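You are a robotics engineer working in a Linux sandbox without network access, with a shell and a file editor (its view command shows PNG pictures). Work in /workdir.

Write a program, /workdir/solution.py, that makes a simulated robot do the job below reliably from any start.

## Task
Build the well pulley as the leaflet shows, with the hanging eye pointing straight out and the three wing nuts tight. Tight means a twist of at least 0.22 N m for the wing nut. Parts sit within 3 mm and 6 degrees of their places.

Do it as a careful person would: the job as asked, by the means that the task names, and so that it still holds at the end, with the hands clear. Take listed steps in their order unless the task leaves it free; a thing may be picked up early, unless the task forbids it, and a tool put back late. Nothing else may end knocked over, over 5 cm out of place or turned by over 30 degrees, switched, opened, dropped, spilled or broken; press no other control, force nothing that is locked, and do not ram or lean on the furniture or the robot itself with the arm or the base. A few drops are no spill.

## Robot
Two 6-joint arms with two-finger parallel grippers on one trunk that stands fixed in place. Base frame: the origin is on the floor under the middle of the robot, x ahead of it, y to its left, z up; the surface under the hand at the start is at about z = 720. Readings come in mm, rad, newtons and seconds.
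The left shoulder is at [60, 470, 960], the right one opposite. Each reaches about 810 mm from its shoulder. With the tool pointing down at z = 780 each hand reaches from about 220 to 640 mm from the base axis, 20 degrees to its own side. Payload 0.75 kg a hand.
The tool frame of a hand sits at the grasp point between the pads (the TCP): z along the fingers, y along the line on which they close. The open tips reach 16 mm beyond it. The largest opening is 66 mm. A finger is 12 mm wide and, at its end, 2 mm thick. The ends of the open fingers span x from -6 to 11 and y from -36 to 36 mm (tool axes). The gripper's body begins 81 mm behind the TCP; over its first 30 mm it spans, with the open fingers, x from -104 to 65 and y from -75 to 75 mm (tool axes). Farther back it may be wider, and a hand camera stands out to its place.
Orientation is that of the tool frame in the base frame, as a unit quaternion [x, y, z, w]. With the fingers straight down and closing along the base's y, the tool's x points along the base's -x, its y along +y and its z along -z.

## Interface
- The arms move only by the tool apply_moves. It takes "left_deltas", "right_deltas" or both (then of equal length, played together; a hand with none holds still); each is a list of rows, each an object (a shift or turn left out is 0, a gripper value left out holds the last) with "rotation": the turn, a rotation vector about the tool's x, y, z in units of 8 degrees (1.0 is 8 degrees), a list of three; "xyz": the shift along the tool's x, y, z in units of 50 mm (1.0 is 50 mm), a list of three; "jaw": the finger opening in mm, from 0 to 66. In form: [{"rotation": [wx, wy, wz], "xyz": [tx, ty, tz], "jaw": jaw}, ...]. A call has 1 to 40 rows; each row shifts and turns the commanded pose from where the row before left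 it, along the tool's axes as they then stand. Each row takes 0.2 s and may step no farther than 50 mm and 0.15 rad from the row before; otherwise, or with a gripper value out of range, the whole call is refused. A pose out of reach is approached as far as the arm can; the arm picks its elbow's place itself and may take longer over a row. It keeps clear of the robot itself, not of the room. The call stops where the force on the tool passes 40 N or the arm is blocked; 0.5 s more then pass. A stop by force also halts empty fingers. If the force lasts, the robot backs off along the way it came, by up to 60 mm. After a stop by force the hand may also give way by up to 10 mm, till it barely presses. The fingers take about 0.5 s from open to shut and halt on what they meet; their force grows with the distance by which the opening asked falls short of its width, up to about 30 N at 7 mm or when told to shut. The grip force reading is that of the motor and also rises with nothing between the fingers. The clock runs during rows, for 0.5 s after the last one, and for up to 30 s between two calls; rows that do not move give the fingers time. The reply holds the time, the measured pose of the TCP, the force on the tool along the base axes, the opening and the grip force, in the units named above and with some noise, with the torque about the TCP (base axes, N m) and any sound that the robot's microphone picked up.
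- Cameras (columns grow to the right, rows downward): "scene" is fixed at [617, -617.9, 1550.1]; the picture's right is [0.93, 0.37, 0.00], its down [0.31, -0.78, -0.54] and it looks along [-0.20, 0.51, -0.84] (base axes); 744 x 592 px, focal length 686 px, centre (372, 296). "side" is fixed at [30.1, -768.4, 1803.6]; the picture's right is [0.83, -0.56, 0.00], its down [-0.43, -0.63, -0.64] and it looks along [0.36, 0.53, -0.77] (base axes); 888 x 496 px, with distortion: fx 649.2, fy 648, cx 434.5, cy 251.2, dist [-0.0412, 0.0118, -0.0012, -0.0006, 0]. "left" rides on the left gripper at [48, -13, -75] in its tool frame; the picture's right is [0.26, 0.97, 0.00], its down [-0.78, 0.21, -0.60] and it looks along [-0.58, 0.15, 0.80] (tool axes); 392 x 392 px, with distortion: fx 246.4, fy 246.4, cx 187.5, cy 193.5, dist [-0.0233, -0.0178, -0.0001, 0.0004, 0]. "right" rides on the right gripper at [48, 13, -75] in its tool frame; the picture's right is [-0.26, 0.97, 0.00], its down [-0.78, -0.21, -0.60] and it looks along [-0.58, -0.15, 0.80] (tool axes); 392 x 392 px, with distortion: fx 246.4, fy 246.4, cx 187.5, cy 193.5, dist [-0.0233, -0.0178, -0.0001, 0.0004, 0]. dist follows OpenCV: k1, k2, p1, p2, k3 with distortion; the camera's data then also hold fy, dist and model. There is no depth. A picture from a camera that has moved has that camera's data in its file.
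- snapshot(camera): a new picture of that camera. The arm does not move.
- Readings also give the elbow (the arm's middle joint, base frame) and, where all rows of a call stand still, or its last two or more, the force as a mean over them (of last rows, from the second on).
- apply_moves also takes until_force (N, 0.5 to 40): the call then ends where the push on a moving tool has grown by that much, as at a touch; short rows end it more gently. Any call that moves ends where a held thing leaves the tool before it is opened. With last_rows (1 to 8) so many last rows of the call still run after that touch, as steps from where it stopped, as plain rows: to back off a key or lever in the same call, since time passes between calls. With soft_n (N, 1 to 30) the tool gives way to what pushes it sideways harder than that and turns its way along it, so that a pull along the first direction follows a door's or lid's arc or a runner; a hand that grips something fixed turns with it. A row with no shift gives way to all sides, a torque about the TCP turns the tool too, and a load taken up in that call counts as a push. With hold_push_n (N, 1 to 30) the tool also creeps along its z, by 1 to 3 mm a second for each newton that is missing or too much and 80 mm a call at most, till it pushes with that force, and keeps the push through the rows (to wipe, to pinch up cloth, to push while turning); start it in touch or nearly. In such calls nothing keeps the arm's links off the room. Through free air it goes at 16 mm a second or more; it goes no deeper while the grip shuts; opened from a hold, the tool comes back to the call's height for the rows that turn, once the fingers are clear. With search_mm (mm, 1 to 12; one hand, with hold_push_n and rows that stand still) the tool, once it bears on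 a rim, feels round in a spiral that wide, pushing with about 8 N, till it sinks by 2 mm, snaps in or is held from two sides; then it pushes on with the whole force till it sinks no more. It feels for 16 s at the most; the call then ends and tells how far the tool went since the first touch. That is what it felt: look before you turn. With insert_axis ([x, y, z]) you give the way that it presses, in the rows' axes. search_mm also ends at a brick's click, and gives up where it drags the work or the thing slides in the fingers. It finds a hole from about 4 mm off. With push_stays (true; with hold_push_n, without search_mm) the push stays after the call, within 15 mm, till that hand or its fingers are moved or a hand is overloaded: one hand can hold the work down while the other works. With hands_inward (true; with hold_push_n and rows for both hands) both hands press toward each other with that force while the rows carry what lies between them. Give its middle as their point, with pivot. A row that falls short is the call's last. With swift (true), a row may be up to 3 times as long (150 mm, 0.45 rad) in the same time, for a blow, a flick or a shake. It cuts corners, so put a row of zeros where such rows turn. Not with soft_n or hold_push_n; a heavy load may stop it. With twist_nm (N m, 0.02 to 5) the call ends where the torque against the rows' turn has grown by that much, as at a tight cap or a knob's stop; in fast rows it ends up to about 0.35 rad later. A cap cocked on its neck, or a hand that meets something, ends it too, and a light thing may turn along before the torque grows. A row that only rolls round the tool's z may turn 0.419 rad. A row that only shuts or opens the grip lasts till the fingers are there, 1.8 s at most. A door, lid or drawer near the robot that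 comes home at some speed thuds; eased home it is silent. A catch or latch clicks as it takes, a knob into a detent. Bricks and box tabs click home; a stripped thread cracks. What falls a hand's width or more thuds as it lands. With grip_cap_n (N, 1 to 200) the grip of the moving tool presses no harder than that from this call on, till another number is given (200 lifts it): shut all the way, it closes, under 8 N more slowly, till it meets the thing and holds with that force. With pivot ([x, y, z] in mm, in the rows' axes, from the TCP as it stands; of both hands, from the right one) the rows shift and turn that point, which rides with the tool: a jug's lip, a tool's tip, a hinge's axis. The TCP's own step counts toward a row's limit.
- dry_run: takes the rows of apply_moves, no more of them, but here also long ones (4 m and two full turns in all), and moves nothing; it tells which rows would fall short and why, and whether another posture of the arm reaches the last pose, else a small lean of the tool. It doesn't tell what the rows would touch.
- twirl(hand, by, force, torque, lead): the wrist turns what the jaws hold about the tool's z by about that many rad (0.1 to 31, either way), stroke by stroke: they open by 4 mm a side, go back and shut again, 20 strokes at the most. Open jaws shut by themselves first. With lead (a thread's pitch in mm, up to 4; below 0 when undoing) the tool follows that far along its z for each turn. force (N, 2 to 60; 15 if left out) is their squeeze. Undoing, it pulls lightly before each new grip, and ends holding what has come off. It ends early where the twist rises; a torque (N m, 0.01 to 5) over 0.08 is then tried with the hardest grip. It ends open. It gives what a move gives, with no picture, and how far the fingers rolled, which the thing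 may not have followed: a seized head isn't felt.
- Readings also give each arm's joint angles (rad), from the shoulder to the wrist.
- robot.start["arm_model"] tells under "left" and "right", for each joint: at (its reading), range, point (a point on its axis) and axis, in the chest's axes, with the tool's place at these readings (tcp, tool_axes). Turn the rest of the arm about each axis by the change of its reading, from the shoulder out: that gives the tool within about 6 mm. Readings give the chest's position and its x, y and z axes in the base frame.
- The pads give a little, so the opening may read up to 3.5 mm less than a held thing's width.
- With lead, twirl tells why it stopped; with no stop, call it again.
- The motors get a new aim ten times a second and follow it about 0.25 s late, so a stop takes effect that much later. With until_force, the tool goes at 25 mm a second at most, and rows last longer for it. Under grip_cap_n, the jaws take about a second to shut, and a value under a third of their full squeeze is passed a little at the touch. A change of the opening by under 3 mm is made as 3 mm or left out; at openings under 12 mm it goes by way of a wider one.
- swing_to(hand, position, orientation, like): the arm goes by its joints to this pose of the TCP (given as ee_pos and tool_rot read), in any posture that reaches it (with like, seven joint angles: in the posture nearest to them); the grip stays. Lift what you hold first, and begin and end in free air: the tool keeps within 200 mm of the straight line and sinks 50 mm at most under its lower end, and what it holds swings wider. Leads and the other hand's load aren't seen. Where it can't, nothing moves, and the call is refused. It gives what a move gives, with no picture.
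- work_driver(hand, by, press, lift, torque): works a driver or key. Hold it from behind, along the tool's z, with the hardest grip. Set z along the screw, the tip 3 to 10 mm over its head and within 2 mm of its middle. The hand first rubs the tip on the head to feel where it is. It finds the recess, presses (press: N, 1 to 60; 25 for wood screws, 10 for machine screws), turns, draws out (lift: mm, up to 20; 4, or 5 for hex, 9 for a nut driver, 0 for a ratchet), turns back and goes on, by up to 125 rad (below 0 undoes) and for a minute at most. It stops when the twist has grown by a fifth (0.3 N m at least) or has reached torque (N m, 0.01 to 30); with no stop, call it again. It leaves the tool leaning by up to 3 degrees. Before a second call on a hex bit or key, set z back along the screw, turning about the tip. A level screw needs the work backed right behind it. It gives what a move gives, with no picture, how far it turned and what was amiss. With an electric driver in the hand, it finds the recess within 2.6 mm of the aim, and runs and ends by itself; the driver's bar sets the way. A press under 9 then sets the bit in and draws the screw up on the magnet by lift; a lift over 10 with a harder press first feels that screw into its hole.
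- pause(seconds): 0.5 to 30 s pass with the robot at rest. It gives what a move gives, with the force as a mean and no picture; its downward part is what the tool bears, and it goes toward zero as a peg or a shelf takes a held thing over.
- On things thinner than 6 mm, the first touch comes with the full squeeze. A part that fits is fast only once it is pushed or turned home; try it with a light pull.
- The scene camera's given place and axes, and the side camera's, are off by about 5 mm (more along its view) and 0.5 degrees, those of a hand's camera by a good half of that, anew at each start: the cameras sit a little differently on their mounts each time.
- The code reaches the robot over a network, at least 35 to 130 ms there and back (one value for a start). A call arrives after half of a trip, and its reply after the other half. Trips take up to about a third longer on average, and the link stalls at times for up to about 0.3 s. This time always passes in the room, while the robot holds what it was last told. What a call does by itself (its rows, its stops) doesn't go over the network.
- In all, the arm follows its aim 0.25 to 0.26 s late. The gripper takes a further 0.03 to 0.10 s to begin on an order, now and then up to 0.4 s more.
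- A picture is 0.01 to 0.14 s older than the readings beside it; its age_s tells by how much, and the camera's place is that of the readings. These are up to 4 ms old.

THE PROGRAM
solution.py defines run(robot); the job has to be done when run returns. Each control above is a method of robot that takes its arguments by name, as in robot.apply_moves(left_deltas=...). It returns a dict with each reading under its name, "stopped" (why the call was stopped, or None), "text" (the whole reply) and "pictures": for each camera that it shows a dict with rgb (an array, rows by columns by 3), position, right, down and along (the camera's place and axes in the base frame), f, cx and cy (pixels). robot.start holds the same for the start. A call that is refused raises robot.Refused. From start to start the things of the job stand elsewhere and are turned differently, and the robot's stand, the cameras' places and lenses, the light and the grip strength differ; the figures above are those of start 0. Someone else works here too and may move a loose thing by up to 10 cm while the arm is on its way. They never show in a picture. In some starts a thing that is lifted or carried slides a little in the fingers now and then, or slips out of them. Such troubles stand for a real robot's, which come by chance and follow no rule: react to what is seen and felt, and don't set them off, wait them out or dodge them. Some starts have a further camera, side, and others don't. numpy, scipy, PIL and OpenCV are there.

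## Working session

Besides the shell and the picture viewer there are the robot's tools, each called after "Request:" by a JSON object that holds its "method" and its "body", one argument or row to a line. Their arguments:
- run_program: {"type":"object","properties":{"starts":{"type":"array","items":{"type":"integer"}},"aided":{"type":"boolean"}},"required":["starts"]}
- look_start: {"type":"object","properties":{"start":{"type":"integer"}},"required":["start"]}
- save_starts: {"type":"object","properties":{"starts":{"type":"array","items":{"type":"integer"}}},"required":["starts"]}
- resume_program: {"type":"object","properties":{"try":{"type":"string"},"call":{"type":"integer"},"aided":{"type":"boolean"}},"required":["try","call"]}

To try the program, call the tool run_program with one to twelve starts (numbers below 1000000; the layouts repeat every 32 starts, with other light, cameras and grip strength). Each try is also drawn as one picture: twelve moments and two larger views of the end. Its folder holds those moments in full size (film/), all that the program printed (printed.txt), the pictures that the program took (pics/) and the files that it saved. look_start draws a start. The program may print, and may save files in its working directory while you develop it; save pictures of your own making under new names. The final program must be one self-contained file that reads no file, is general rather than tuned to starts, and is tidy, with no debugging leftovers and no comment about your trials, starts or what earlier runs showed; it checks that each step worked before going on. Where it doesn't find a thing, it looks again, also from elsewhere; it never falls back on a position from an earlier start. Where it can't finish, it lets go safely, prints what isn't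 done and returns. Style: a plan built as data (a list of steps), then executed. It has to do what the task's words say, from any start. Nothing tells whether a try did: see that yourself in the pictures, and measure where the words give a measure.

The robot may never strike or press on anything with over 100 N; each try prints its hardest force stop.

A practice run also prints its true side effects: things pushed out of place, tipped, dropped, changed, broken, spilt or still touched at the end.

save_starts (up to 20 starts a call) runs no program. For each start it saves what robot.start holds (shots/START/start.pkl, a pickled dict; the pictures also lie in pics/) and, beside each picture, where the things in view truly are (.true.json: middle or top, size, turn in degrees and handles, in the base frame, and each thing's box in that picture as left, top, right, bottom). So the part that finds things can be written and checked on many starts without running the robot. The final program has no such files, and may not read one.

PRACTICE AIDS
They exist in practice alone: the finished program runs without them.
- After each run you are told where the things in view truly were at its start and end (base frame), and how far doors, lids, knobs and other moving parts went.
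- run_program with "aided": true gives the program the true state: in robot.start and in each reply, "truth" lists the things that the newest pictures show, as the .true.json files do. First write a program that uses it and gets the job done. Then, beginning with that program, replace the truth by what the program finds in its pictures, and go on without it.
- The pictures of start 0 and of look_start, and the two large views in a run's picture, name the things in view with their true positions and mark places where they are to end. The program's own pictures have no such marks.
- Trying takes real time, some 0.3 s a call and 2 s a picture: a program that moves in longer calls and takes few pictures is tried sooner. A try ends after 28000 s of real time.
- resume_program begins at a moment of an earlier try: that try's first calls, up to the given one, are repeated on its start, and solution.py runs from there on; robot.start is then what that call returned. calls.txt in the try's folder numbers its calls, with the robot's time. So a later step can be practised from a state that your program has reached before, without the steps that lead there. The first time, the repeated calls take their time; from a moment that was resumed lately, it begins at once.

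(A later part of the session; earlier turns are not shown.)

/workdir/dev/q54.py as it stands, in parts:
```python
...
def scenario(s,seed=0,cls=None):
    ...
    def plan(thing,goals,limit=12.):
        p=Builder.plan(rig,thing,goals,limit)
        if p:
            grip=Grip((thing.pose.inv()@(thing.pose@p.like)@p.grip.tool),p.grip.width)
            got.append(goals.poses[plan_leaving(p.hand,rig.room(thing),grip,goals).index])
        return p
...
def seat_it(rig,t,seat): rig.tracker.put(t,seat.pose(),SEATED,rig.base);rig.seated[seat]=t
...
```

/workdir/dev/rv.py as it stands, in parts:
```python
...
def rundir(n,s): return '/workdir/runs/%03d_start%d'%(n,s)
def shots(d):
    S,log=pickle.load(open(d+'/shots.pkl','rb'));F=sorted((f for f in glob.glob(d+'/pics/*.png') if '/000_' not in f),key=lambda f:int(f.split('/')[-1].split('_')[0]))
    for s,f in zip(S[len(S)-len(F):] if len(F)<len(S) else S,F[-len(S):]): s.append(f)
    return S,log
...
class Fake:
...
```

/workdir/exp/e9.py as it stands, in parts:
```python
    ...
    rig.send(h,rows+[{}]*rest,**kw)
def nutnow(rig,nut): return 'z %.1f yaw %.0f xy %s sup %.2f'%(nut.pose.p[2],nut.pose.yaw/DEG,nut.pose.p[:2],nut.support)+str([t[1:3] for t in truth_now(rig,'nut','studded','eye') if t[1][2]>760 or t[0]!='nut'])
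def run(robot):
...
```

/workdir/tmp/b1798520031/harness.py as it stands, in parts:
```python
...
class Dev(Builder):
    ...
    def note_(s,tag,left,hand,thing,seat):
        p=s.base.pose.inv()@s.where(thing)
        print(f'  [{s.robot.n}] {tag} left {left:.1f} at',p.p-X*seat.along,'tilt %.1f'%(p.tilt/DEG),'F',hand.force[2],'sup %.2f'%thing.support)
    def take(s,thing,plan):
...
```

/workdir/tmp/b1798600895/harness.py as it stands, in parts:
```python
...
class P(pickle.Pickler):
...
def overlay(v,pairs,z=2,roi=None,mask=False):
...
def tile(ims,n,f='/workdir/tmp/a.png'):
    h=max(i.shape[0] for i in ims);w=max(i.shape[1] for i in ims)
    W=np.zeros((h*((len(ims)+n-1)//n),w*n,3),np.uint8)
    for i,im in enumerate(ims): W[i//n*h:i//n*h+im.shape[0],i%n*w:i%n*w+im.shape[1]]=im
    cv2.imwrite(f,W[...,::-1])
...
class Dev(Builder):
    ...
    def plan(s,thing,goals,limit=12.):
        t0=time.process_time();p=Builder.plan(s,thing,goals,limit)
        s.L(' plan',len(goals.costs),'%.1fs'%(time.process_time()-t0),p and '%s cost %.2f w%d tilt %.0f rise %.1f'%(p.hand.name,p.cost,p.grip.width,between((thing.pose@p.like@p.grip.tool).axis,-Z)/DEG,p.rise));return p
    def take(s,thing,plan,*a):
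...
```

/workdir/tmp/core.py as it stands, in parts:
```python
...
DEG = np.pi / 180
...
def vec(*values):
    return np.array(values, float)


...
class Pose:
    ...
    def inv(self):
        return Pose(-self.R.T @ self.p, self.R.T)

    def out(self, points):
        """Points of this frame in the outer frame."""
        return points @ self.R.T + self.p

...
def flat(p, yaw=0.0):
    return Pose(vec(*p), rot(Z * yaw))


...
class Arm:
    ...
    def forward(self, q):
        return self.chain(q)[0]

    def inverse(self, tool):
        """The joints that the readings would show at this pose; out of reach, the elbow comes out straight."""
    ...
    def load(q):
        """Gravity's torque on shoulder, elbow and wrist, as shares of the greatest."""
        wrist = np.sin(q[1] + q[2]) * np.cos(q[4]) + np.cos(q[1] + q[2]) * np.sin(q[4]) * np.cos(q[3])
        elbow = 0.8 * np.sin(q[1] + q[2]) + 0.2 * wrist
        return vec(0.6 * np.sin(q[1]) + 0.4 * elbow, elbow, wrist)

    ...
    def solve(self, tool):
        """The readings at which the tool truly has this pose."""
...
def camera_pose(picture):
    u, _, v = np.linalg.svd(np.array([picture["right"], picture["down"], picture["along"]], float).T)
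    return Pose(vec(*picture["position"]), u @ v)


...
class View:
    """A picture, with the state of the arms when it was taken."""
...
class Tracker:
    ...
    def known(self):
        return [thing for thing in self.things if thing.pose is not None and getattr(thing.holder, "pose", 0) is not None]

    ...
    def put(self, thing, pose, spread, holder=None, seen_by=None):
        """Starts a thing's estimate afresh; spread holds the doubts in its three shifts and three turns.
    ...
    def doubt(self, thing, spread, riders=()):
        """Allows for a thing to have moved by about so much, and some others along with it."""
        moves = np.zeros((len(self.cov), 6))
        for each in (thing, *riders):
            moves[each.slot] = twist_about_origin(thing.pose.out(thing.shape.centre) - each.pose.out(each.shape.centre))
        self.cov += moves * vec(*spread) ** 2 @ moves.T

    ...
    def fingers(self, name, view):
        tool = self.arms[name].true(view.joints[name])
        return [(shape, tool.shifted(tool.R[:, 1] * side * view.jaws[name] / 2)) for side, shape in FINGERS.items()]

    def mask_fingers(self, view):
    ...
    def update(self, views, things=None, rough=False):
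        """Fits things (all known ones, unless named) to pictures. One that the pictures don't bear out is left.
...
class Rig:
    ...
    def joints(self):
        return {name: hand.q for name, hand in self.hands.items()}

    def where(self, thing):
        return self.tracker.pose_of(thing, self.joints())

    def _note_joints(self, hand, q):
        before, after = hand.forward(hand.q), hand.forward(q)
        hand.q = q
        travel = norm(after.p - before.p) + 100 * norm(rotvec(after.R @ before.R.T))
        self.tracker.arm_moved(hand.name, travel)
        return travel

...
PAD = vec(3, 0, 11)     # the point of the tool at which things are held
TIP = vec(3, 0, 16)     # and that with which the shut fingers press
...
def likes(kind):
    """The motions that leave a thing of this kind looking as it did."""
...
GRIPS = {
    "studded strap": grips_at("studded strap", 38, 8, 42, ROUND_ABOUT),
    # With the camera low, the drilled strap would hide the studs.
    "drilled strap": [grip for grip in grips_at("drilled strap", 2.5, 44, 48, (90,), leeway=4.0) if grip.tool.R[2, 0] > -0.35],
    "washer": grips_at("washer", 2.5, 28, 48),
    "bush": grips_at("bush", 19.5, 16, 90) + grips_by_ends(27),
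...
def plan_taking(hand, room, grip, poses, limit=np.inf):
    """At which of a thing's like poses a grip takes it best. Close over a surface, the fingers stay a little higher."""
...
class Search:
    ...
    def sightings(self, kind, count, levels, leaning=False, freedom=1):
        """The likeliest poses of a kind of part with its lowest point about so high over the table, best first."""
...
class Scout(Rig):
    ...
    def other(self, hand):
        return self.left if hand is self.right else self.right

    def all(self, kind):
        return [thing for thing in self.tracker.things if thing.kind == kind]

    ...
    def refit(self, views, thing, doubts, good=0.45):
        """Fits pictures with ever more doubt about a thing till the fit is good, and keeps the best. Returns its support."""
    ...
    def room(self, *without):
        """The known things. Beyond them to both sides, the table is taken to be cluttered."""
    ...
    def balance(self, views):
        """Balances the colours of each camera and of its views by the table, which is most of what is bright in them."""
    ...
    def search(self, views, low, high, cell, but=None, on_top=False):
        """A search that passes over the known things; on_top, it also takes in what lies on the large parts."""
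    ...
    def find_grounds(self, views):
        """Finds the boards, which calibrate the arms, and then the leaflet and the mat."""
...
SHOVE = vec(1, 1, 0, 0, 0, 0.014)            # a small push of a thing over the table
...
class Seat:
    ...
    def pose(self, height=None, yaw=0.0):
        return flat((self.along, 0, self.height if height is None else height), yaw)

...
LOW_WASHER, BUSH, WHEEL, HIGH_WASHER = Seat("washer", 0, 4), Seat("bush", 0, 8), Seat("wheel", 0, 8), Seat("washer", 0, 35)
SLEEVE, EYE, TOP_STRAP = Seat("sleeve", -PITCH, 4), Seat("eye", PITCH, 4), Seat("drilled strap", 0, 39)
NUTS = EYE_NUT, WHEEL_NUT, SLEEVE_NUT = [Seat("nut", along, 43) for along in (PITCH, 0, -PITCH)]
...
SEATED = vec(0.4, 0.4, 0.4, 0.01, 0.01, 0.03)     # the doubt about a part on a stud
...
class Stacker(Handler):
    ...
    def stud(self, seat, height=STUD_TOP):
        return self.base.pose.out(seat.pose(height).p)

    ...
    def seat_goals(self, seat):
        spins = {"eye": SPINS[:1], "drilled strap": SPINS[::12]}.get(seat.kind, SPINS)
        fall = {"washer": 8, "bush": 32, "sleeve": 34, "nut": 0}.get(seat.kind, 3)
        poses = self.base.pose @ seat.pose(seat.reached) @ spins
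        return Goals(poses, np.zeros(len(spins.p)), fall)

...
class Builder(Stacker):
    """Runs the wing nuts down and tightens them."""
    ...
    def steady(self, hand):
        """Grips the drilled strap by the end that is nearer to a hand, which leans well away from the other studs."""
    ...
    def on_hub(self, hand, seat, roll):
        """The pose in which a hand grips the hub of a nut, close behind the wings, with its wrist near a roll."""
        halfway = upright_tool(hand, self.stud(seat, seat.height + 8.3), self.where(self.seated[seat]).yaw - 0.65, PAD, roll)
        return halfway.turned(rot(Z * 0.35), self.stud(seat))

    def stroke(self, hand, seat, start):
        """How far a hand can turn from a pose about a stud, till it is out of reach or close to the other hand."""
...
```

```bash
cd /workdir; sed -n 60,303p src/p1_geometry.py | grep -n -A75 "^PITCH\|^SHAPES" | head -130; cat dev/q54.py
```

```text
189:PITCH = 75.0          # from stud to stud
190-STUD_TOP = 55.0       # heights over the foot of the studded strap
191-PLATE = 4.0
192-EYE_REACH = 43.3      # from the axis of the eye's tube to the middle of its ring
193-WING = [(6.0, 2.0), (11.0, 2.0), (19.7, 10.9), (19.9, 17.2), (17.5, 19.9), (12.3, 19.9), (6.3, 9.0)]
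194-
195-
196-def tube(radius, length, bore):
197-    return Shape([lathe([(radius, 0), (radius, length)])], [((0, 0, length), bore, 1), ((0, 0, 0), bore, -1)])
198-
199-
200-def ring_of_rods(centre, radius, thickness, count):
201-    corners = [vec(*centre) + radius * level(a) for a in np.linspace(0, 2 * np.pi, count + 1)]
202-    return [rod(a, b, thickness, 6) for a, b in zip(corners, corners[1:])]
203-
204-
205-def wheel_shape():
206-    ends = np.linspace(0, 2 * np.pi, 17)
207-    rim = [np.array([r * level(a) + Z * z for r in (45.9, 56) for a in pair for z in (4, 22)])
208-           for pair in zip(ends, ends[1:])]
209-    spokes = [(level(a) * 16 + Z * 13, level(a) * 44 + Z * 13) for a in (np.arange(4) + 0.5) * np.pi / 2]
210-    holes = [((0, 0, 13 + facing * half), r, facing) for facing in (1, -1) for r, half in ((8.2, 13), (45, 9.1))]
211-    return Shape([lathe([(15, 0), (15, 26)])], holes, [(line(a, b, 3), 3.3) for a, b in spokes],
212-                 rim + [rod(a, b, 3.1, 6) for a, b in spokes], [lathe([(56, 4), (56, 22.2)], sides=48)], step=3)
213-
214-
215-def peg(x, y, radius, top):
216-    return lathe([(radius, 9), (radius, top)], (x, y), 10)
217-
218-
219:SHAPES = {
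220-    "mat": Shape([box((270, 160, 5), (0, 0, 2.5))], step=6, creases=False),
221-    "parts board": Shape([box((180, 210, 9), (0, 0, 4.5))], step=5, fillers=[
222-        *(peg(x, -72, 3, 15) for x in (-58, 0, 58)), peg(-58, -5, 3.2, 25), peg(-58, 65, 3.2, 25), peg(0, 65, 3.2, 25),
223-        *(solid for x in (0, 58) for solid in (box((9, 36, 8), (x, -5, 13)), peg(x, -5, 3.2, 20.5)))]),
224-    "wheel board": Shape([box((220, 210, 9), (0, 0, 4.5))], step=5, fillers=[
225-        peg(45, 0, 5, 19), *(box((56, 8, 8), (-70, y, 13)) for y in (-50, 50))]),
226-    "leaflet": Shape([np.array([(x, y, z) for x in (-211, 211) for y, z in ((0, 0), (155, 268), (197, 0))])], step=8),
227-    "stand": Shape([box((200, 1300, 120), (95, 0, 60))], step=10),
228-    "clutter": Shape([np.array([(x, y, z) for x in (-300, 300) for y, z in ((0, 0), (60, 150), (300, 150), (300, 0))])],
229-                     step=10),
230-    "studded strap": Shape([box((180, 44, PLATE), (0, 0, PLATE / 2))] + [
231-        lathe([(4, PLATE), (4, STUD_TOP - 1.3), (3.1, STUD_TOP)], (x, 0), 16) for x in (-PITCH, 0, PITCH)], step=2),
232-    "drilled strap": Shape([box((180, 44, PLATE), (0, 0, PLATE / 2))], [
233-        ((x, 0, z), 5, facing) for x in (-PITCH, 0, PITCH) for z, facing in ((PLATE, 1), (0, -1))], step=2),
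234-    "washer": tube(14, 4, 4.6),
235-    "bush": tube(7.9, 27, 4.6),
236-    "sleeve": tube(8, 35, 4.8),
237-    "wheel": wheel_shape(),
238-    "eye": Shape([lathe([(10.4, 0), (10.4, 35)])], [((0, 0, 35), 4.8, 1), ((0, 0, 0), 4.8, -1)],
239-                 [(circle((EYE_REACH, 0, 17.5), 18, 2.5), 3.8), (line((11, 0, 17.5), (21, 0, 17.5), 2), 4.8)],
240-                 ring_of_rods((EYE_REACH, 0, 17.5), 18, 3.3, 12) + [rod((9, 0, 17.5), (24, 0, 17.5), 4.5)]),
241-    "nut": Shape([lathe([(8, 0), (7, 9)])] + [
242-        np.array([(s * x, y, z) for x, z in WING for y in (-1.6, 1.6)]) for s in (-1, 1)],
243-        [((0, 0, 9), 4.1, 1), ((0, 0, 0), 4.1, -1)]),
244-}
# offline: plans for the large parts in each layout
from col import *
def scenario(s,seed=0,cls=None):
    T=layout(s);rig=(cls or Builder)(Fake(start_of('/workdir/runs/x_start%d'%s)));rng=np.random.default_rng(seed+100*s)
    for h in rig.hands.values(): h.errors[:16]=rng.normal(size=16)*h.SPREAD[:16]*.8*(seed>0)
    for name,(k,dz) in KIND.items():
        if k in('mat','parts board','wheel board','studded strap','drilled strap','wheel','leaflet') and name in T:
            t=T[name][0];p=vec(*t['centre']);p[2]=t['foot_top_z'][0] if t['tilt']==0 else p[2]-dz
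            if k=='leaflet': p=p-rot(Z*t['yaw']*DEG)@Y*96.5
            yaw=t['yaw']*DEG
            if k=='studded strap' and yaw>0: yaw-=np.pi
            rig.tracker.put(rig.all(k)[0],flat(p,yaw),(1,1,.1,.001,.001,.01))
    if rig.leaflet.pose is None: rig.tracker.put(rig.leaflet,flat((655,-10,TABLE),-90*DEG),(1,1,.1,.001,.001,.01))
    return rig,T
def lay(rig):
    class Stop(Exception): pass
    rig.locate=lambda t:None;rig.take=lambda *a:None;got=[]
    def set_down(hand,thing,goals,*a): raise Stop
    def plan(thing,goals,limit=12.):
        p=Builder.plan(rig,thing,goals,limit)
        if p:
            grip=Grip((thing.pose.inv()@(thing.pose@p.like)@p.grip.tool),p.grip.width)
            got.append(goals.poses[plan_leaving(p.hand,rig.room(thing),grip,goals).index])
        return p
    rig.set_down=set_down;rig.plan=plan
    try: rig.lay_out()
    except Stop: rig.base.pose=got[-1]
    del rig.locate,rig.take,rig.set_down,rig.plan
    return bool(got)
def swing_of(grip): return np.arctan2(grip.tool.R[2,0],np.hypot(*grip.tool.R[:2,0]))/DEG*-1
def tell(rig,t,seat,limit=16.):
    p=rig.plan(t,rig.seat_goals(seat),limit)
    return 'None' if not p else '%s c%.1f sw%+.0f'%(p.hand.name[0],p.cost,swing_of(p.grip))
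def seat_it(rig,t,seat): rig.tracker.put(t,seat.pose(),SEATED,rig.base);rig.seated[seat]=t
if __name__=='__main__':
  print([round(swing_of(g)) for g in GRIPS['drilled strap']])
  for s in (map(int,sys.argv[1:]) if sys.argv[1:] else range(32)):
    out=[]
    for seed in (0,1,2):
        rig,T=scenario(s,seed)
        if any(t.pose is None for t in rig.tracker.things[:7]): print(s,'missing',[t.kind for t in rig.tracker.things[:7] if t.pose is None]);break
        moved=lay(rig)
        if not seed: out.append('%2d mat %s base %s y%.0f %s L%.0f R%.0f'%(s,rig.mat.pose.p[:2].astype(int),rig.base.pose.p[:2].astype(int),rig.base.pose.yaw/DEG,'moved' if moved else 'stays',*[least_tilts(h,rig.stud(WHEEL))/DEG for h in rig.hands.values()]))
        seat_it(rig,rig.all('washer')[0],LOW_WASHER);seat_it(rig,rig.all('bush')[0],BUSH)
        w=tell(rig,rig.all('wheel')[0],WHEEL)
        for t,seat in ((rig.all('wheel')[0],WHEEL),(rig.all('washer')[1],HIGH_WASHER),(rig.all('sleeve')[0],SLEEVE),(rig.all('eye')[0],EYE)): seat_it(rig,t,seat)
        out.append('W %s S %s'%(w,tell(rig,rig.all('drilled strap')[0],TOP_STRAP)))
    print(' | '.join(out),flush=True)
```

Request:
{"method": "save_starts", "body": {
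  "starts": [400,401,406]
}}

```text
shots/400: start.pkl, pics/000_scene.true.json, pics/000_right.true.json, pics/000_left.true.json, pics/000_side.true.json
shots/401: start.pkl, pics/000_scene.true.json, pics/000_right.true.json, pics/000_left.true.json, pics/000_side.true.json
shots/406: start.pkl, pics/000_scene.true.json, pics/000_right.true.json, pics/000_left.true.json, pics/000_side.true.json
```

```bash
cd /workdir/dev; cat > q61.py <<'E'
# replays the pictures of an unaided run
from rv import *
def pics(d,a=1,b=1e9):
    F=sorted((int(f.split('/')[-1].split('_')[0]),f) for f in glob.glob(d+'/pics/*.png'))
    return [(n,f) for n,f in F if a<=n<=b]
def feed(rig,f,jaw=66):
    j=json.load(open(f[:-3]+'json'));j['rgb']=cv2.imread(f)[...,::-1].copy();hand=rig.hands[f[:-4].split('_')[-1]]
    rig._note_joints(hand,hand.inverse(camera_pose(j)@hand.mount.inv()))
    v=View(hand.name,j,rig.joints(),{n:jaw for n in rig.hands},hand.gains);rig.tracker.mask_fingers(v);return v
def fresh(s):
    return Builder(Fake(pickle.load(open(f'/workdir/shots/{s}/start.pkl','rb'))))
def calibrated(r,s):
    rig=fresh(s);P=pics(rundir(r,s));views=[feed(rig,f) for n,f in P[:12]];rig.balance(views);rig.find_grounds(views);return rig
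if __name__=='__main__':
    d=rundir(35,400);rig=calibrated(35,400);T=rig.tracker
    for t in T.known(): print(t.kind,t.pose.p,t.pose.yaw/DEG)
    T.put(rig.base,flat((423,-105,725),-102*DEG),(2,2,.1,.001,.001,.02))
    for t in (rig.mat,rig.parts_board,rig.wheel_board): T.doubt(t,3*SHOVE)
    free=lambda k:next(t for t in rig.all(k) if t.pose is None)
    for seat,yaw in [(WHEEL,33),(SLEEVE,0),(EYE,0),(TOP_STRAP,0),(EYE_NUT,-21),(WHEEL_NUT,-9),(SLEEVE_NUT,-20)]:
        t=free(seat.kind);T.put(t,seat.pose(yaw=yaw*DEG),SEATED,rig.base);rig.seated[seat]=t
    ims=[]
    for n,f in pics(d,1596):
        hub=n in (1635,1711,1797,1885,1969,2051,2140,2228,2311)
        v=feed(rig,f,27 if hub else 62);hand=rig.hands[v.name]
        sup=rig.refit([v],rig.base,np.outer((.5,2,5),SHOVE),.55)
        tool=rig.base.pose.inv()@hand.tool
        if hub or n%5==0: print(n,v.name,'sup %.2f'%sup,'PAD',tool.out(PAD),'tips z',[round(tool.out(TIP+Y*s*7)[2],1) for s in(-1,1)],'tilt %.0f'%(hand.tool.tilt/DEG),'read z %.1f'%hand.forward(hand.q).out(PAD)[2],'base',rig.base.pose.p,'q',(hand.q/DEG).round(0),'mount',hand.errors[22:25])
        if hub: ims.append(overlay(v,[(t.shape,rig.where(t)) for t in T.known()]+T.fingers(v.name,v),2,(rig.stud(WHEEL_NUT),220)))
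    tile(ims,3)
    for h in rig.hands.values(): print(h.name,np.round(h.errors/h.SPREAD,1))
E
python3 q61.py
```

```text
mat [463.2 -76.1 720. ] -89.88565521886007
parts board [ 405.9 -340.2  720. ] -88.98911603713705
wheel board [429.7 208.5 720. ] -90.31150208978872
leaflet [547.  -59.7 720. ] -89.53694754022357
1635 left sup 0.79 PAD [ 2.3 -0.2 54.3] tips z [np.float64(47.3), np.float64(51.8)] tilt 161 read z 782.4 base [402.3 -89.5 725. ] q [-62.  76.  25.   9.  59.  53.] mount [-1.1 -2.8  1.1]
1650 right sup 0.86 PAD [-10.9 -27.1  97.1] tips z [np.float64(92.3), np.float64(92.2)] tilt 165 read z 822.2 base [405.2 -91.2 725. ] q [ 56.  47.  70. -16.  59.  83.] mount [ 2.6 -1.4 -3.8]
1675 right sup 0.86 PAD [79.9 -1.5 84.2] tips z [np.float64(80.9), np.float64(80.8)] tilt 133 read z 809.9 base [405.  -90.2 725.1] q [ 24.  38. 109.  85.  40.  47.] mount [ 2.5 -1.4 -3.8]
1690 right sup 0.83 PAD [82.9 -0.7 39.6] tips z [np.float64(36.1), np.float64(36.2)] tilt 133 read z 765.3 base [404.9 -90.  725.1] q [ 24.  45. 109.  93.  38.  37.] mount [ 2.5 -1.4 -3.8]
1695 left sup 0.75 PAD [ -0.8 -21.   84.2] tips z [np.float64(81.7), np.float64(77.2)] tilt 161 read z 811.6 base [404.5 -89.9 725. ] q [ -63.   68.   34.   10.   59. -127.] mount [-1.  -2.6  1.7]
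1711 left sup 0.79 PAD [ 1.9  1.1 53.5] tips z [np.float64(51.1), np.float64(46.5)] tilt 161 read z 781.3 base [403.9 -90.7 725. ] q [ -61.   75.   27.    9.   58. -124.] mount [-1.1 -2.6  1.6]
1720 right sup 0.80 PAD [ 57.5 -37.7 115.3] tips z [np.float64(110.6), np.float64(110.5)] tilt 165 read z 842.0 base [406.3 -91.2 725. ] q [ 45.  30.  97.   7.  37. -19.] mount [ 2.6 -1.3 -3.7]
1730 left sup 0.81 PAD [-72.8 -11.3  84.7] tips z [np.float64(81.4), np.float64(81.6)] tilt 130 read z 808.3 base [406.4 -92.3 725. ] q [-42.  56.  73. -69.  42. -71.] mount [-1.  -2.5  1.8]
1760 right sup 0.85 PAD [83.2  1.4 70. ] tips z [np.float64(66.5), np.float64(66.6)] tilt 133 read z 795.9 base [406.1 -91.2 725.1] q [ 23.  40. 110.  88.  38.  43.] mount [ 2.7 -1.4 -3.9]
1780 left sup 0.73 PAD [ -0.4 -12.8  70.5] tips z [np.float64(63.4), np.float64(68.2)] tilt 160 read z 798.3 base [406.  -91.7 725.1] q [-62.  71.  32.  10.  57.  57.] mount [-0.9 -2.6  1.9]
1797 left sup 0.80 PAD [ 1.6 -1.  53.3] tips z [np.float64(46.2), np.float64(51.0)] tilt 159 read z 781.1 base [405.6 -91.7 725.1] q [-62.  75.  27.   9.  57.  57.] mount [-1.  -2.7  1.8]
1815 right sup 0.81 PAD [ 58.8 -36.6 115. ] tips z [np.float64(110.3), np.float64(110.1)] tilt 165 read z 842.0 base [408.7 -93.4 725.1] q [ 45.  30.  97.   6.  38. -20.] mount [ 2.8 -1.3 -3.9]
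1825 left sup 0.84 PAD [-80.4  -7.9  82.9] tips z [np.float64(79.6), np.float64(79.8)] tilt 130 read z 806.3 base [408.3 -94.6 725.1] q [-41.  57.  72. -68.  42. -72.] mount [-1.  -2.6  1.8]
1850 right sup 0.86 PAD [82.7  0.1 69.2] tips z [np.float64(65.7), np.float64(65.8)] tilt 133 read z 795.2 base [408.2 -93.4 725.1] q [ 23.  40. 110.  89.  39.  42.] mount [ 2.9 -1.3 -3.9]
1885 left sup 0.76 PAD [ 1.8 -1.7 52.2] tips z [np.float64(45.1), np.float64(49.9)] tilt 160 read z 780.4 base [407.8 -93.5 725.1] q [-61.  76.  26.   9.  58.  60.] mount [-1.  -2.5  1.8]
1900 right sup 0.79 PAD [26.2 14.2 94.7] tips z [np.float64(89.9), np.float64(89.8)] tilt 165 read z 822.4 base [408.8 -94.5 725.1] q [ 38.  47.  71.  18.  60. -92.] mount [ 2.9 -1.3 -4. ]
1920 left sup 0.72 PAD [-82.9   1.3  40.3] tips z [np.float64(37.0), np.float64(37.1)] tilt 130 read z 763.6 base [408.4 -95.3 725.1] q [-40.  62.  70. -73.  40. -66.] mount [-1.  -2.5  1.8]
1969 left sup 0.75 PAD [ 1.1 -1.3 52.4] tips z [np.float64(45.2), np.float64(50.3)] tilt 158 read z 780.8 base [408.4 -94.  725.1] q [-62.  75.  28.  10.  55.  58.] mount [-1.  -2.5  1.8]
1980 right sup 0.90 PAD [-24.3 -63.3 114.8] tips z [np.float64(110.0), np.float64(109.9)] tilt 165 read z 840.6 base [409.7 -95.4 725.1] q [ 60.  45.  70. -16.  62.  87.] mount [ 2.9 -1.3 -4. ]
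2051 left sup 0.80 PAD [ 1.9 -0.3 52.5] tips z [np.float64(45.2), np.float64(50.4)] tilt 158 read z 780.8 base [408.9 -95.2 725.2] q [-62.  76.  26.  10.  56.  60.] mount [-1.1 -2.6  1.8]
2070 right sup 0.87 PAD [-25.3 -66.2 114.4] tips z [np.float64(109.6), np.float64(109.6)] tilt 165 read z 840.3 base [413.  -97.9 725.2] q [ 60.  45.  70. -15.  62.  86.] mount [ 2.9 -1.4 -4. ]
2140 left sup 0.78 PAD [-0.2 -1.8 52.2] tips z [np.float64(45.0), np.float64(50.2)] tilt 158 read z 780.5 base [413.1 -98.6 725.2] q [-62.  77.  24.  11.  57.  61.] mount [-1.  -2.6  1.7]
2160 right sup 0.80 PAD [28.1 14.9 94.8] tips z [np.float64(90.0), np.float64(89.9)] tilt 165 read z 822.5 base [ 414.6 -100.   725.2] q [ 37.  47.  71.  18.  60. -92.] mount [ 3.  -1.4 -4.1]
2165 left sup 0.72 PAD [-81.3  -0.1  69.7] tips z [np.float64(66.5), np.float64(66.5)] tilt 130 read z 794.3 base [ 415.2 -100.8  725.2] q [-40.  62.  65. -66.  45. -72.] mount [-1.1 -2.6  1.7]
2228 left sup 0.74 PAD [ 0.6  0.2 60. ] tips z [np.float64(52.7), np.float64(58.2)] tilt 157 read z 788.4 base [ 414.6 -101.   725.2] q [-62.  77.  23.  11.  57.  61.] mount [-1.  -2.6  1.7]
2285 right sup 0.81 PAD [81.4 -0.2 41. ] tips z [np.float64(37.4), np.float64(37.5)] tilt 136 read z 767.3 base [ 417.2 -102.6  725.2] q [ 24.  43. 110.  94.  34.  39.] mount [ 3.  -1.4 -4.1]
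2290 left sup 0.68 PAD [ -6.4 -21.   75.7] tips z [np.float64(73.9), np.float64(68.3)] tilt 156 read z 803.7 base [ 416.8 -102.7  725.2] q [ -63.   68.   37.   13.   52. -120.] mount [-1.1 -2.7  1.8]
2311 left sup 0.81 PAD [ 1.2  2.9 56.1] tips z [np.float64(54.4), np.float64(48.7)] tilt 156 read z 784.7 base [ 416.7 -102.9  725.2] q [ -61.   76.   26.   11.   54. -117.] mount [-1.1 -2.7  1.9]
left [-0.1  0.1 -0.4  0.1  1.3 -0.7  0.8  0.2 -0.4  1.3 -0.6 -0.9 -2.5  1.4 -0.7  0.1  1.2 -0.4 -0.5  0.7  0.3 -0.1 -0.5 -1.4  0.9 -0.5  0.5  0.2]
right [ 0.3  0.8 -0.7 -0.4  0.5  0.3  0.4 -0.1 -0.1 -0.3 -0.1 -0.9  0.3 -1.2  1.1  0.6 -0.  -0.5  0.5  0.5  0.4 -0.3  1.5 -0.7 -2.1  0.4 -0.2  0.2]
```

```bash
cd /workdir/dev; cat > q62.py <<'E'
from q61 import *
ims=[];d=rundir(35,401)
P=pics(d);print([n for n,f in P][-110:])
rig=calibrated(35,401)
for n,f in P[-96::4]:
    im=cv2.imread(f)[...,::-1].copy();im=cv2.resize(im,(300,300));cv2.putText(im,f.split('/')[-1],(5,15),0,.5,(255,255,0));ims.append(im)
tile(ims,6)
E
python3 q62.py
cat > q63.py <<'E'
from q54 import *
def built(s,base,yaw,seed=0):
    rig,T=scenario(s,seed);rig.base.pose=flat((*base,725),yaw*DEG)
    free=lambda k:next(t for t in rig.all(k) if t.holder is None)
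    for seat in STACK+list(NUTS): seat_it(rig,free(seat.kind),seat)
    rig.recover=lambda:None;rig.relax=lambda *a:None
    def reach_for(hand,thing,tool,*a): hand.q=hand.solve(tool())
    def set_jaw(hand,w): hand.width=43.7
    rig.reach_for,rig.set_jaw=reach_for,set_jaw
    return rig
if __name__=='__main__':
  for s,base,yaw in [(16,(408,-93),-102),(25,(505,-17),-97),(18,(470,-31),-95),(31,(386,-71),-87)]:
    rig=built(s,base,yaw);print(s,base,yaw)
    for hand in rig.hands.values():
        rig.helper=None;rig.steady(rig.other(hand));out=[]
        for ny in range(-90,90,15):
            rig.seated[WHEEL_NUT].pose=WHEEL_NUT.pose(yaw=ny*DEG)
            o=[rig.on_hub(hand,WHEEL_NUT,r) for r in(-1.6,1.6)]
            out.append('%d:%s c%.0f'%(ny,'/'.join('%.1f'%rig.stroke(hand,WHEEL_NUT,t) for t in o),abs(np.arcsin(o[0].R[2,1]))/DEG))
        print('  ',hand.name,'tilt %.0f'%(180-o[0].tilt/DEG),'helper lean %.0f'%(180-rig.helper.tool.tilt/DEG),' '.join(out))
E
python3 q63.py
```

```text
[225, 227, 239, 242, 244, 247, 262, 276, 297, 306, 311, 313, 315, 317, 324, 327, 329, 331, 344, 351, 353, 355, 357, 360, 371, 374, 376, 390, 392, 396, 398, 409, 412, 414, 416, 429, 448, 450, 453, 457, 459, 461, 463, 480, 483, 485, 487, 500, 519, 522, 524, 527, 529, 535, 538, 542, 546, 548, 550, 554, 558, 560, 562, 567, 573, 575, 593, 598, 600, 603, 608, 610, 613, 615, 621, 623, 626, 628, 634, 639, 641, 651, 656, 658, 660, 666, 671, 673, 691, 698, 700, 702, 706, 708, 710, 726, 732, 735, 737, 741, 743, 745, 755, 760, 763, 765, 767, 769, 771, 782]
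16 (408, -93) -102
   left tilt 20 helper lean 47 -90:0.7/0.3 c3 -75:0.7/0.5 c8 -60:0.7/0.7 c12 -45:0.7/0.8 c16 -30:0.7/0.8 c19 -15:0.7/0.8 c20 0:0.7/0.8 c20 15:0.7/0.8 c18 30:0.8/0.7 c15 45:0.8/0.7 c12 60:-0.1/0.7 c7 75:0.1/0.7 c2
   right tilt 0 helper lean 50 -90:0.6/1.6 c0 -75:0.8/1.9 c0 -60:1.1/2.1 c0 -45:1.4/2.4 c0 -30:1.6/2.6 c0 -15:-0.1/-0.1 c0 0:0.0/-0.1 c0 15:-0.1/0.3 c0 30:-0.1/0.5 c0 45:-0.1/0.8 c0 60:0.0/1.1 c0 75:0.3/1.3 c0
25 (505, -17) -97
   left tilt 20 helper lean 47 -90:0.8/0.2 c1 -75:0.7/0.4 c6 -60:0.7/0.6 c11 -45:0.7/0.9 c15 -30:0.8/0.9 c18 -15:0.8/0.9 c20 0:0.8/0.9 c20 15:0.8/0.8 c19 30:0.8/0.8 c17 45:0.8/0.8 c13 60:-0.1/0.8 c9 75:0.0/0.8 c4
   right tilt 14 helper lean 50 -90:0.9/1.1 c14 -75:1.0/1.1 c13 -60:1.0/1.1 c12 -45:1.0/1.1 c10 -30:-0.1/1.0 c7 -15:-0.1/1.0 c4 0:1.0/0.2 c0 15:1.0/0.4 c4 30:1.0/0.6 c7 45:1.0/0.8 c10 60:1.0/1.1 c12 75:0.9/1.1 c14
18 (470, -31) -95
   left tilt 17 helper lean 50 -90:0.9/0.3 c2 -75:0.9/0.5 c7 -60:0.8/0.7 c10 -45:0.9/1.0 c14 -30:0.9/1.0 c16 -15:0.9/1.0 c17 0:0.9/1.0 c17 15:0.9/1.0 c16 30:0.9/0.9 c13 45:0.9/0.9 c10 60:-0.1/0.9 c6 75:0.1/0.9 c2
   right tilt 7 helper lean 50 -90:0.8/1.7 c7 -75:0.9/1.9 c7 -60:1.2/1.9 c6 -45:1.4/1.9 c5 -30:-0.1/1.9 c3 -15:-0.1/1.8 c2 0:1.8/0.2 c0 15:1.8/0.4 c2 30:1.7/0.6 c4 45:1.7/0.9 c5 60:0.8/1.1 c6 75:0.8/1.4 c7
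31 (386, -71) -87
   left tilt 13 helper lean 50 -90:1.0/0.5 c5 -75:1.0/0.8 c8 -60:1.0/1.0 c11 -45:1.0/1.2 c12 -30:1.0/1.2 c13 -15:1.0/1.1 c13 0:1.1/1.1 c12 15:1.1/1.1 c10 30:1.1/1.1 c7 45:-0.1/1.1 c4 60:0.1/1.0 c1 75:1.0/0.3 c2
   right tilt 0 helper lean 47 -90:0.5/1.8 c0 -75:0.8/2.1 c0 -60:1.1/2.3 c0 -45:1.3/2.6 c0 -30:-0.1/2.8 c0 -15:0.0/-0.1 c0 0:-0.1/0.2 c0 15:-0.1/0.5 c0 30:-0.1/0.8 c0 45:-0.1/1.0 c0 60:0.0/1.3 c0 75:0.3/1.5 c0
```

View /workdir/tmp/a.png

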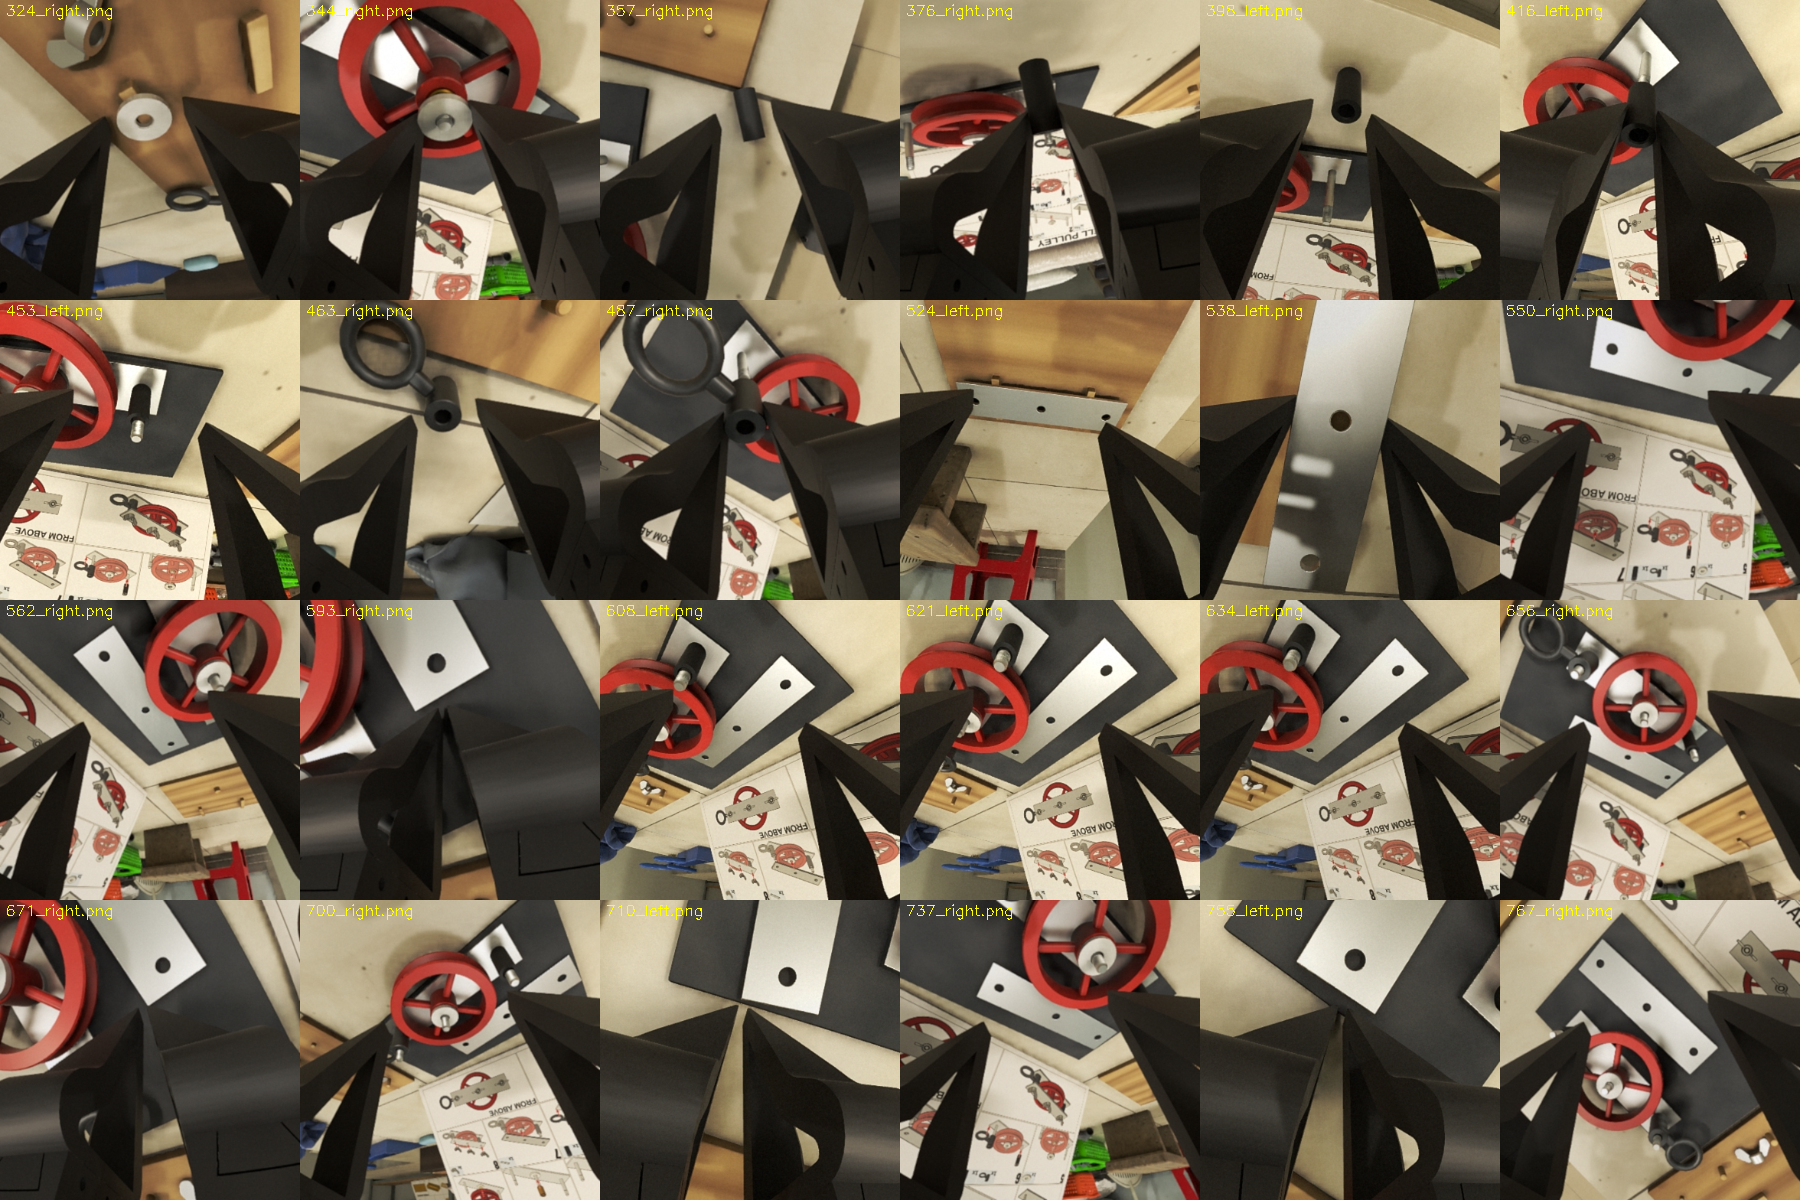

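```bash
cd /workdir/dev; cat > q64.py <<'E'
from q61 import *
from q54 import seat_it
def state401():
    d=rundir(35,401);rig=calibrated(35,401);T=rig.tracker
    T.put(rig.base,flat((495,-58,725),-90*DEG),(2,2,.1,.001,.001,.02))
    free=lambda k:next(t for t in rig.all(k) if t.pose is None)
    for seat in STACK[:-1]: seat_it(rig,free(seat.kind),seat)
    return d,rig,rig.all('drilled strap')[0]
if __name__=='__main__':
    d,rig,strap=state401();T=rig.tracker
    rig.seated[WHEEL].pose=WHEEL.pose(yaw=-9*DEG)
    P=dict(pics(d));print(rig.leaflet.pose.p,rig.mat.pose.p,rig.mat.pose.yaw/DEG)
    for a,b in [(560,562),(567,573),(603,608),(621,623),(634,639),(660,666),(700,702),(706,708),(737,741),(767,769)]:
        views=[feed(rig,P[n]) for n in (a,b)]
        for v in views: rig.refit([v],rig.base,np.outer((.5,2,5),SHOVE),.55)
        s=rig.search(views,vec(450,-200),vec(700,150),1.5,strap).sightings('drilled strap',3,[5])[0]
        T.put(strap,s.pose,(1,1,.2,.002,.002,.02));T.update(views,[strap])
        p=rig.plan(strap,rig.seat_goals(TOP_STRAP),16)
        print(a,'%.2f'%s.merit,strap.pose.out(Z*2),'yaw %.0f'%(strap.pose.yaw/DEG),'plan',p and (p.hand.name,p.cost))
        last=strap.pose;strap.pose=None
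    for x in (560,577,590):
      for y in range(-140,121,20):
        strap.pose=flat((x,y,725),90*DEG);room=rig.room(strap)
        best=[min(((r.cost,round(np.arcsin(-g.tool.R[2,0])/DEG)) for g in GRIPS['drilled strap'] for r in [plan_taking(h,room,g,strap.pose@likes('drilled strap'))] if r),default=None) for h in rig.hands.values()]
        p=rig.plan(strap,rig.seat_goals(TOP_STRAP),22)
        print(x,y,[b and (round(float(b[0]),1),b[1]) for b in best],p and (p.hand.name,round(p.cost,1)))
E
time python3 q64.py
```

```text
[647.5 -10.4 720. ] [546.4 -39.9 720. ] -83.0810841813548
560 0.25 [565.3 -14.7 725.8] yaw 96 plan None
567 0.25 [566.5 -15.7 724.4] yaw 96 plan None
603 0.24 [566.1 -14.1 726.6] yaw 96 plan None
621 0.24 [567.2 -14.  726.9] yaw 96 plan None
634 0.17 [567.7 -15.1 724.1] yaw 95 plan None
660 0.19 [570.8  -3.5 726.6] yaw 101 plan None
700 0.13 [571.    3.7 727.2] yaw 102 plan None
706 0.19 [571.6   2.2 725.2] yaw 102 plan None
737 0.23 [571.6  -2.  726. ] yaw 100 plan None
767 0.25 [578.2 -26.5 724.5] yaw 93 plan None
560 -140 [None, (1.4, -6)] ('right', np.float64(1.8))
560 -120 [None, None] None
560 -100 [None, None] None
560 -80 [None, None] None
560 -60 [None, None] None
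560 -40 [None, None] None
560 -20 [None, None] None
560 0 [None, None] None
560 20 [None, None] None
560 40 [None, None] None
560 60 [None, None] None
560 80 [None, None] None
560 100 [(1.7, -30), None] None
560 120 [(0.3, 18), None] ('left', np.float64(11.8))
577 -140 [None, None] None
577 -120 [None, None] None
577 -100 [None, None] None
577 -80 [None, None] None
577 -60 [None, None] None
577 -40 [None, None] None
577 -20 [None, None] None
577 0 [None, None] None
577 20 [None, None] None
577 40 [None, None] None
577 60 [None, None] None
577 80 [None, None] None
577 100 [None, None] None
577 120 [(0.5, -24), None] ('left', np.float64(11.8))
590 -140 [None, None] None
590 -120 [None, None] None
590 -100 [None, None] None
590 -80 [None, None] None
590 -60 [None, None] None
590 -40 [None, None] None
590 -20 [None, None] None
590 0 [None, None] None
590 20 [None, None] None
590 40 [None, None] None
590 60 [None, None] None
590 80 [None, None] None
590 100 [None, None] None
590 120 [(10.1, -36), None] None
real	0m11.639s
user	0m11.293s
sys	0m0.308s
```

```bash
cd /workdir/dev; cat > q65.py <<'E'
from q61 import *
d=rundir(35,406);P=pics(d);print([(n,f[-8]) for n,f in P if 480<n<800])
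ims=[]
for n,f in [p for p in P if 560<p[0]<760][:40]:
    im=cv2.imread(f)[...,::-1].copy();im=cv2.resize(im,(230,230));cv2.putText(im,f.split('/')[-1],(5,15),0,.5,(255,255,0));ims.append(im)
tile(ims,8)
E
python3 q65.py
```

```text
[(498, 'i'), (501, 'l'), (503, 'l'), (505, 'l'), (507, 'l'), (513, 'l'), (517, 'l'), (519, 'l'), (521, 'l'), (533, 'l'), (545, 'l'), (547, 'l'), (549, 'l'), (553, 'i'), (555, 'i'), (557, 'i'), (559, 'i'), (573, 'i'), (578, 'i'), (580, 'i'), (583, 'i'), (585, 'i'), (587, 'i'), (589, 'i'), (593, 'i'), (595, 'i'), (597, 'i'), (599, 'i'), (602, 'i'), (604, 'i'), (606, 'i'), (608, 'i'), (611, 'i'), (614, 'i'), (616, 'i'), (618, 'i'), (620, 'i'), (622, 'i'), (624, 'i'), (626, 'i'), (633, 'i'), (636, 'i'), (638, 'i'), (641, 'i'), (651, 'i'), (654, 'i'), (656, 'i'), (658, 'i'), (672, 'i'), (676, 'i'), (681, 'i'), (687, 'i'), (690, 'i'), (693, 'i'), (700, 'i'), (705, 'i'), (710, 'i'), (717, 'i'), (722, 'i'), (727, 'i'), (730, 'i'), (737, 'i'), (740, 'i'), (743, 'i'), (745, 'i'), (747, 'i'), (757, 'i'), (760, 'i'), (762, 'i'), (764, 'i'), (777, 'i'), (780, 'i'), (782, 'i'), (784, 'i'), (797, 'i')]
```

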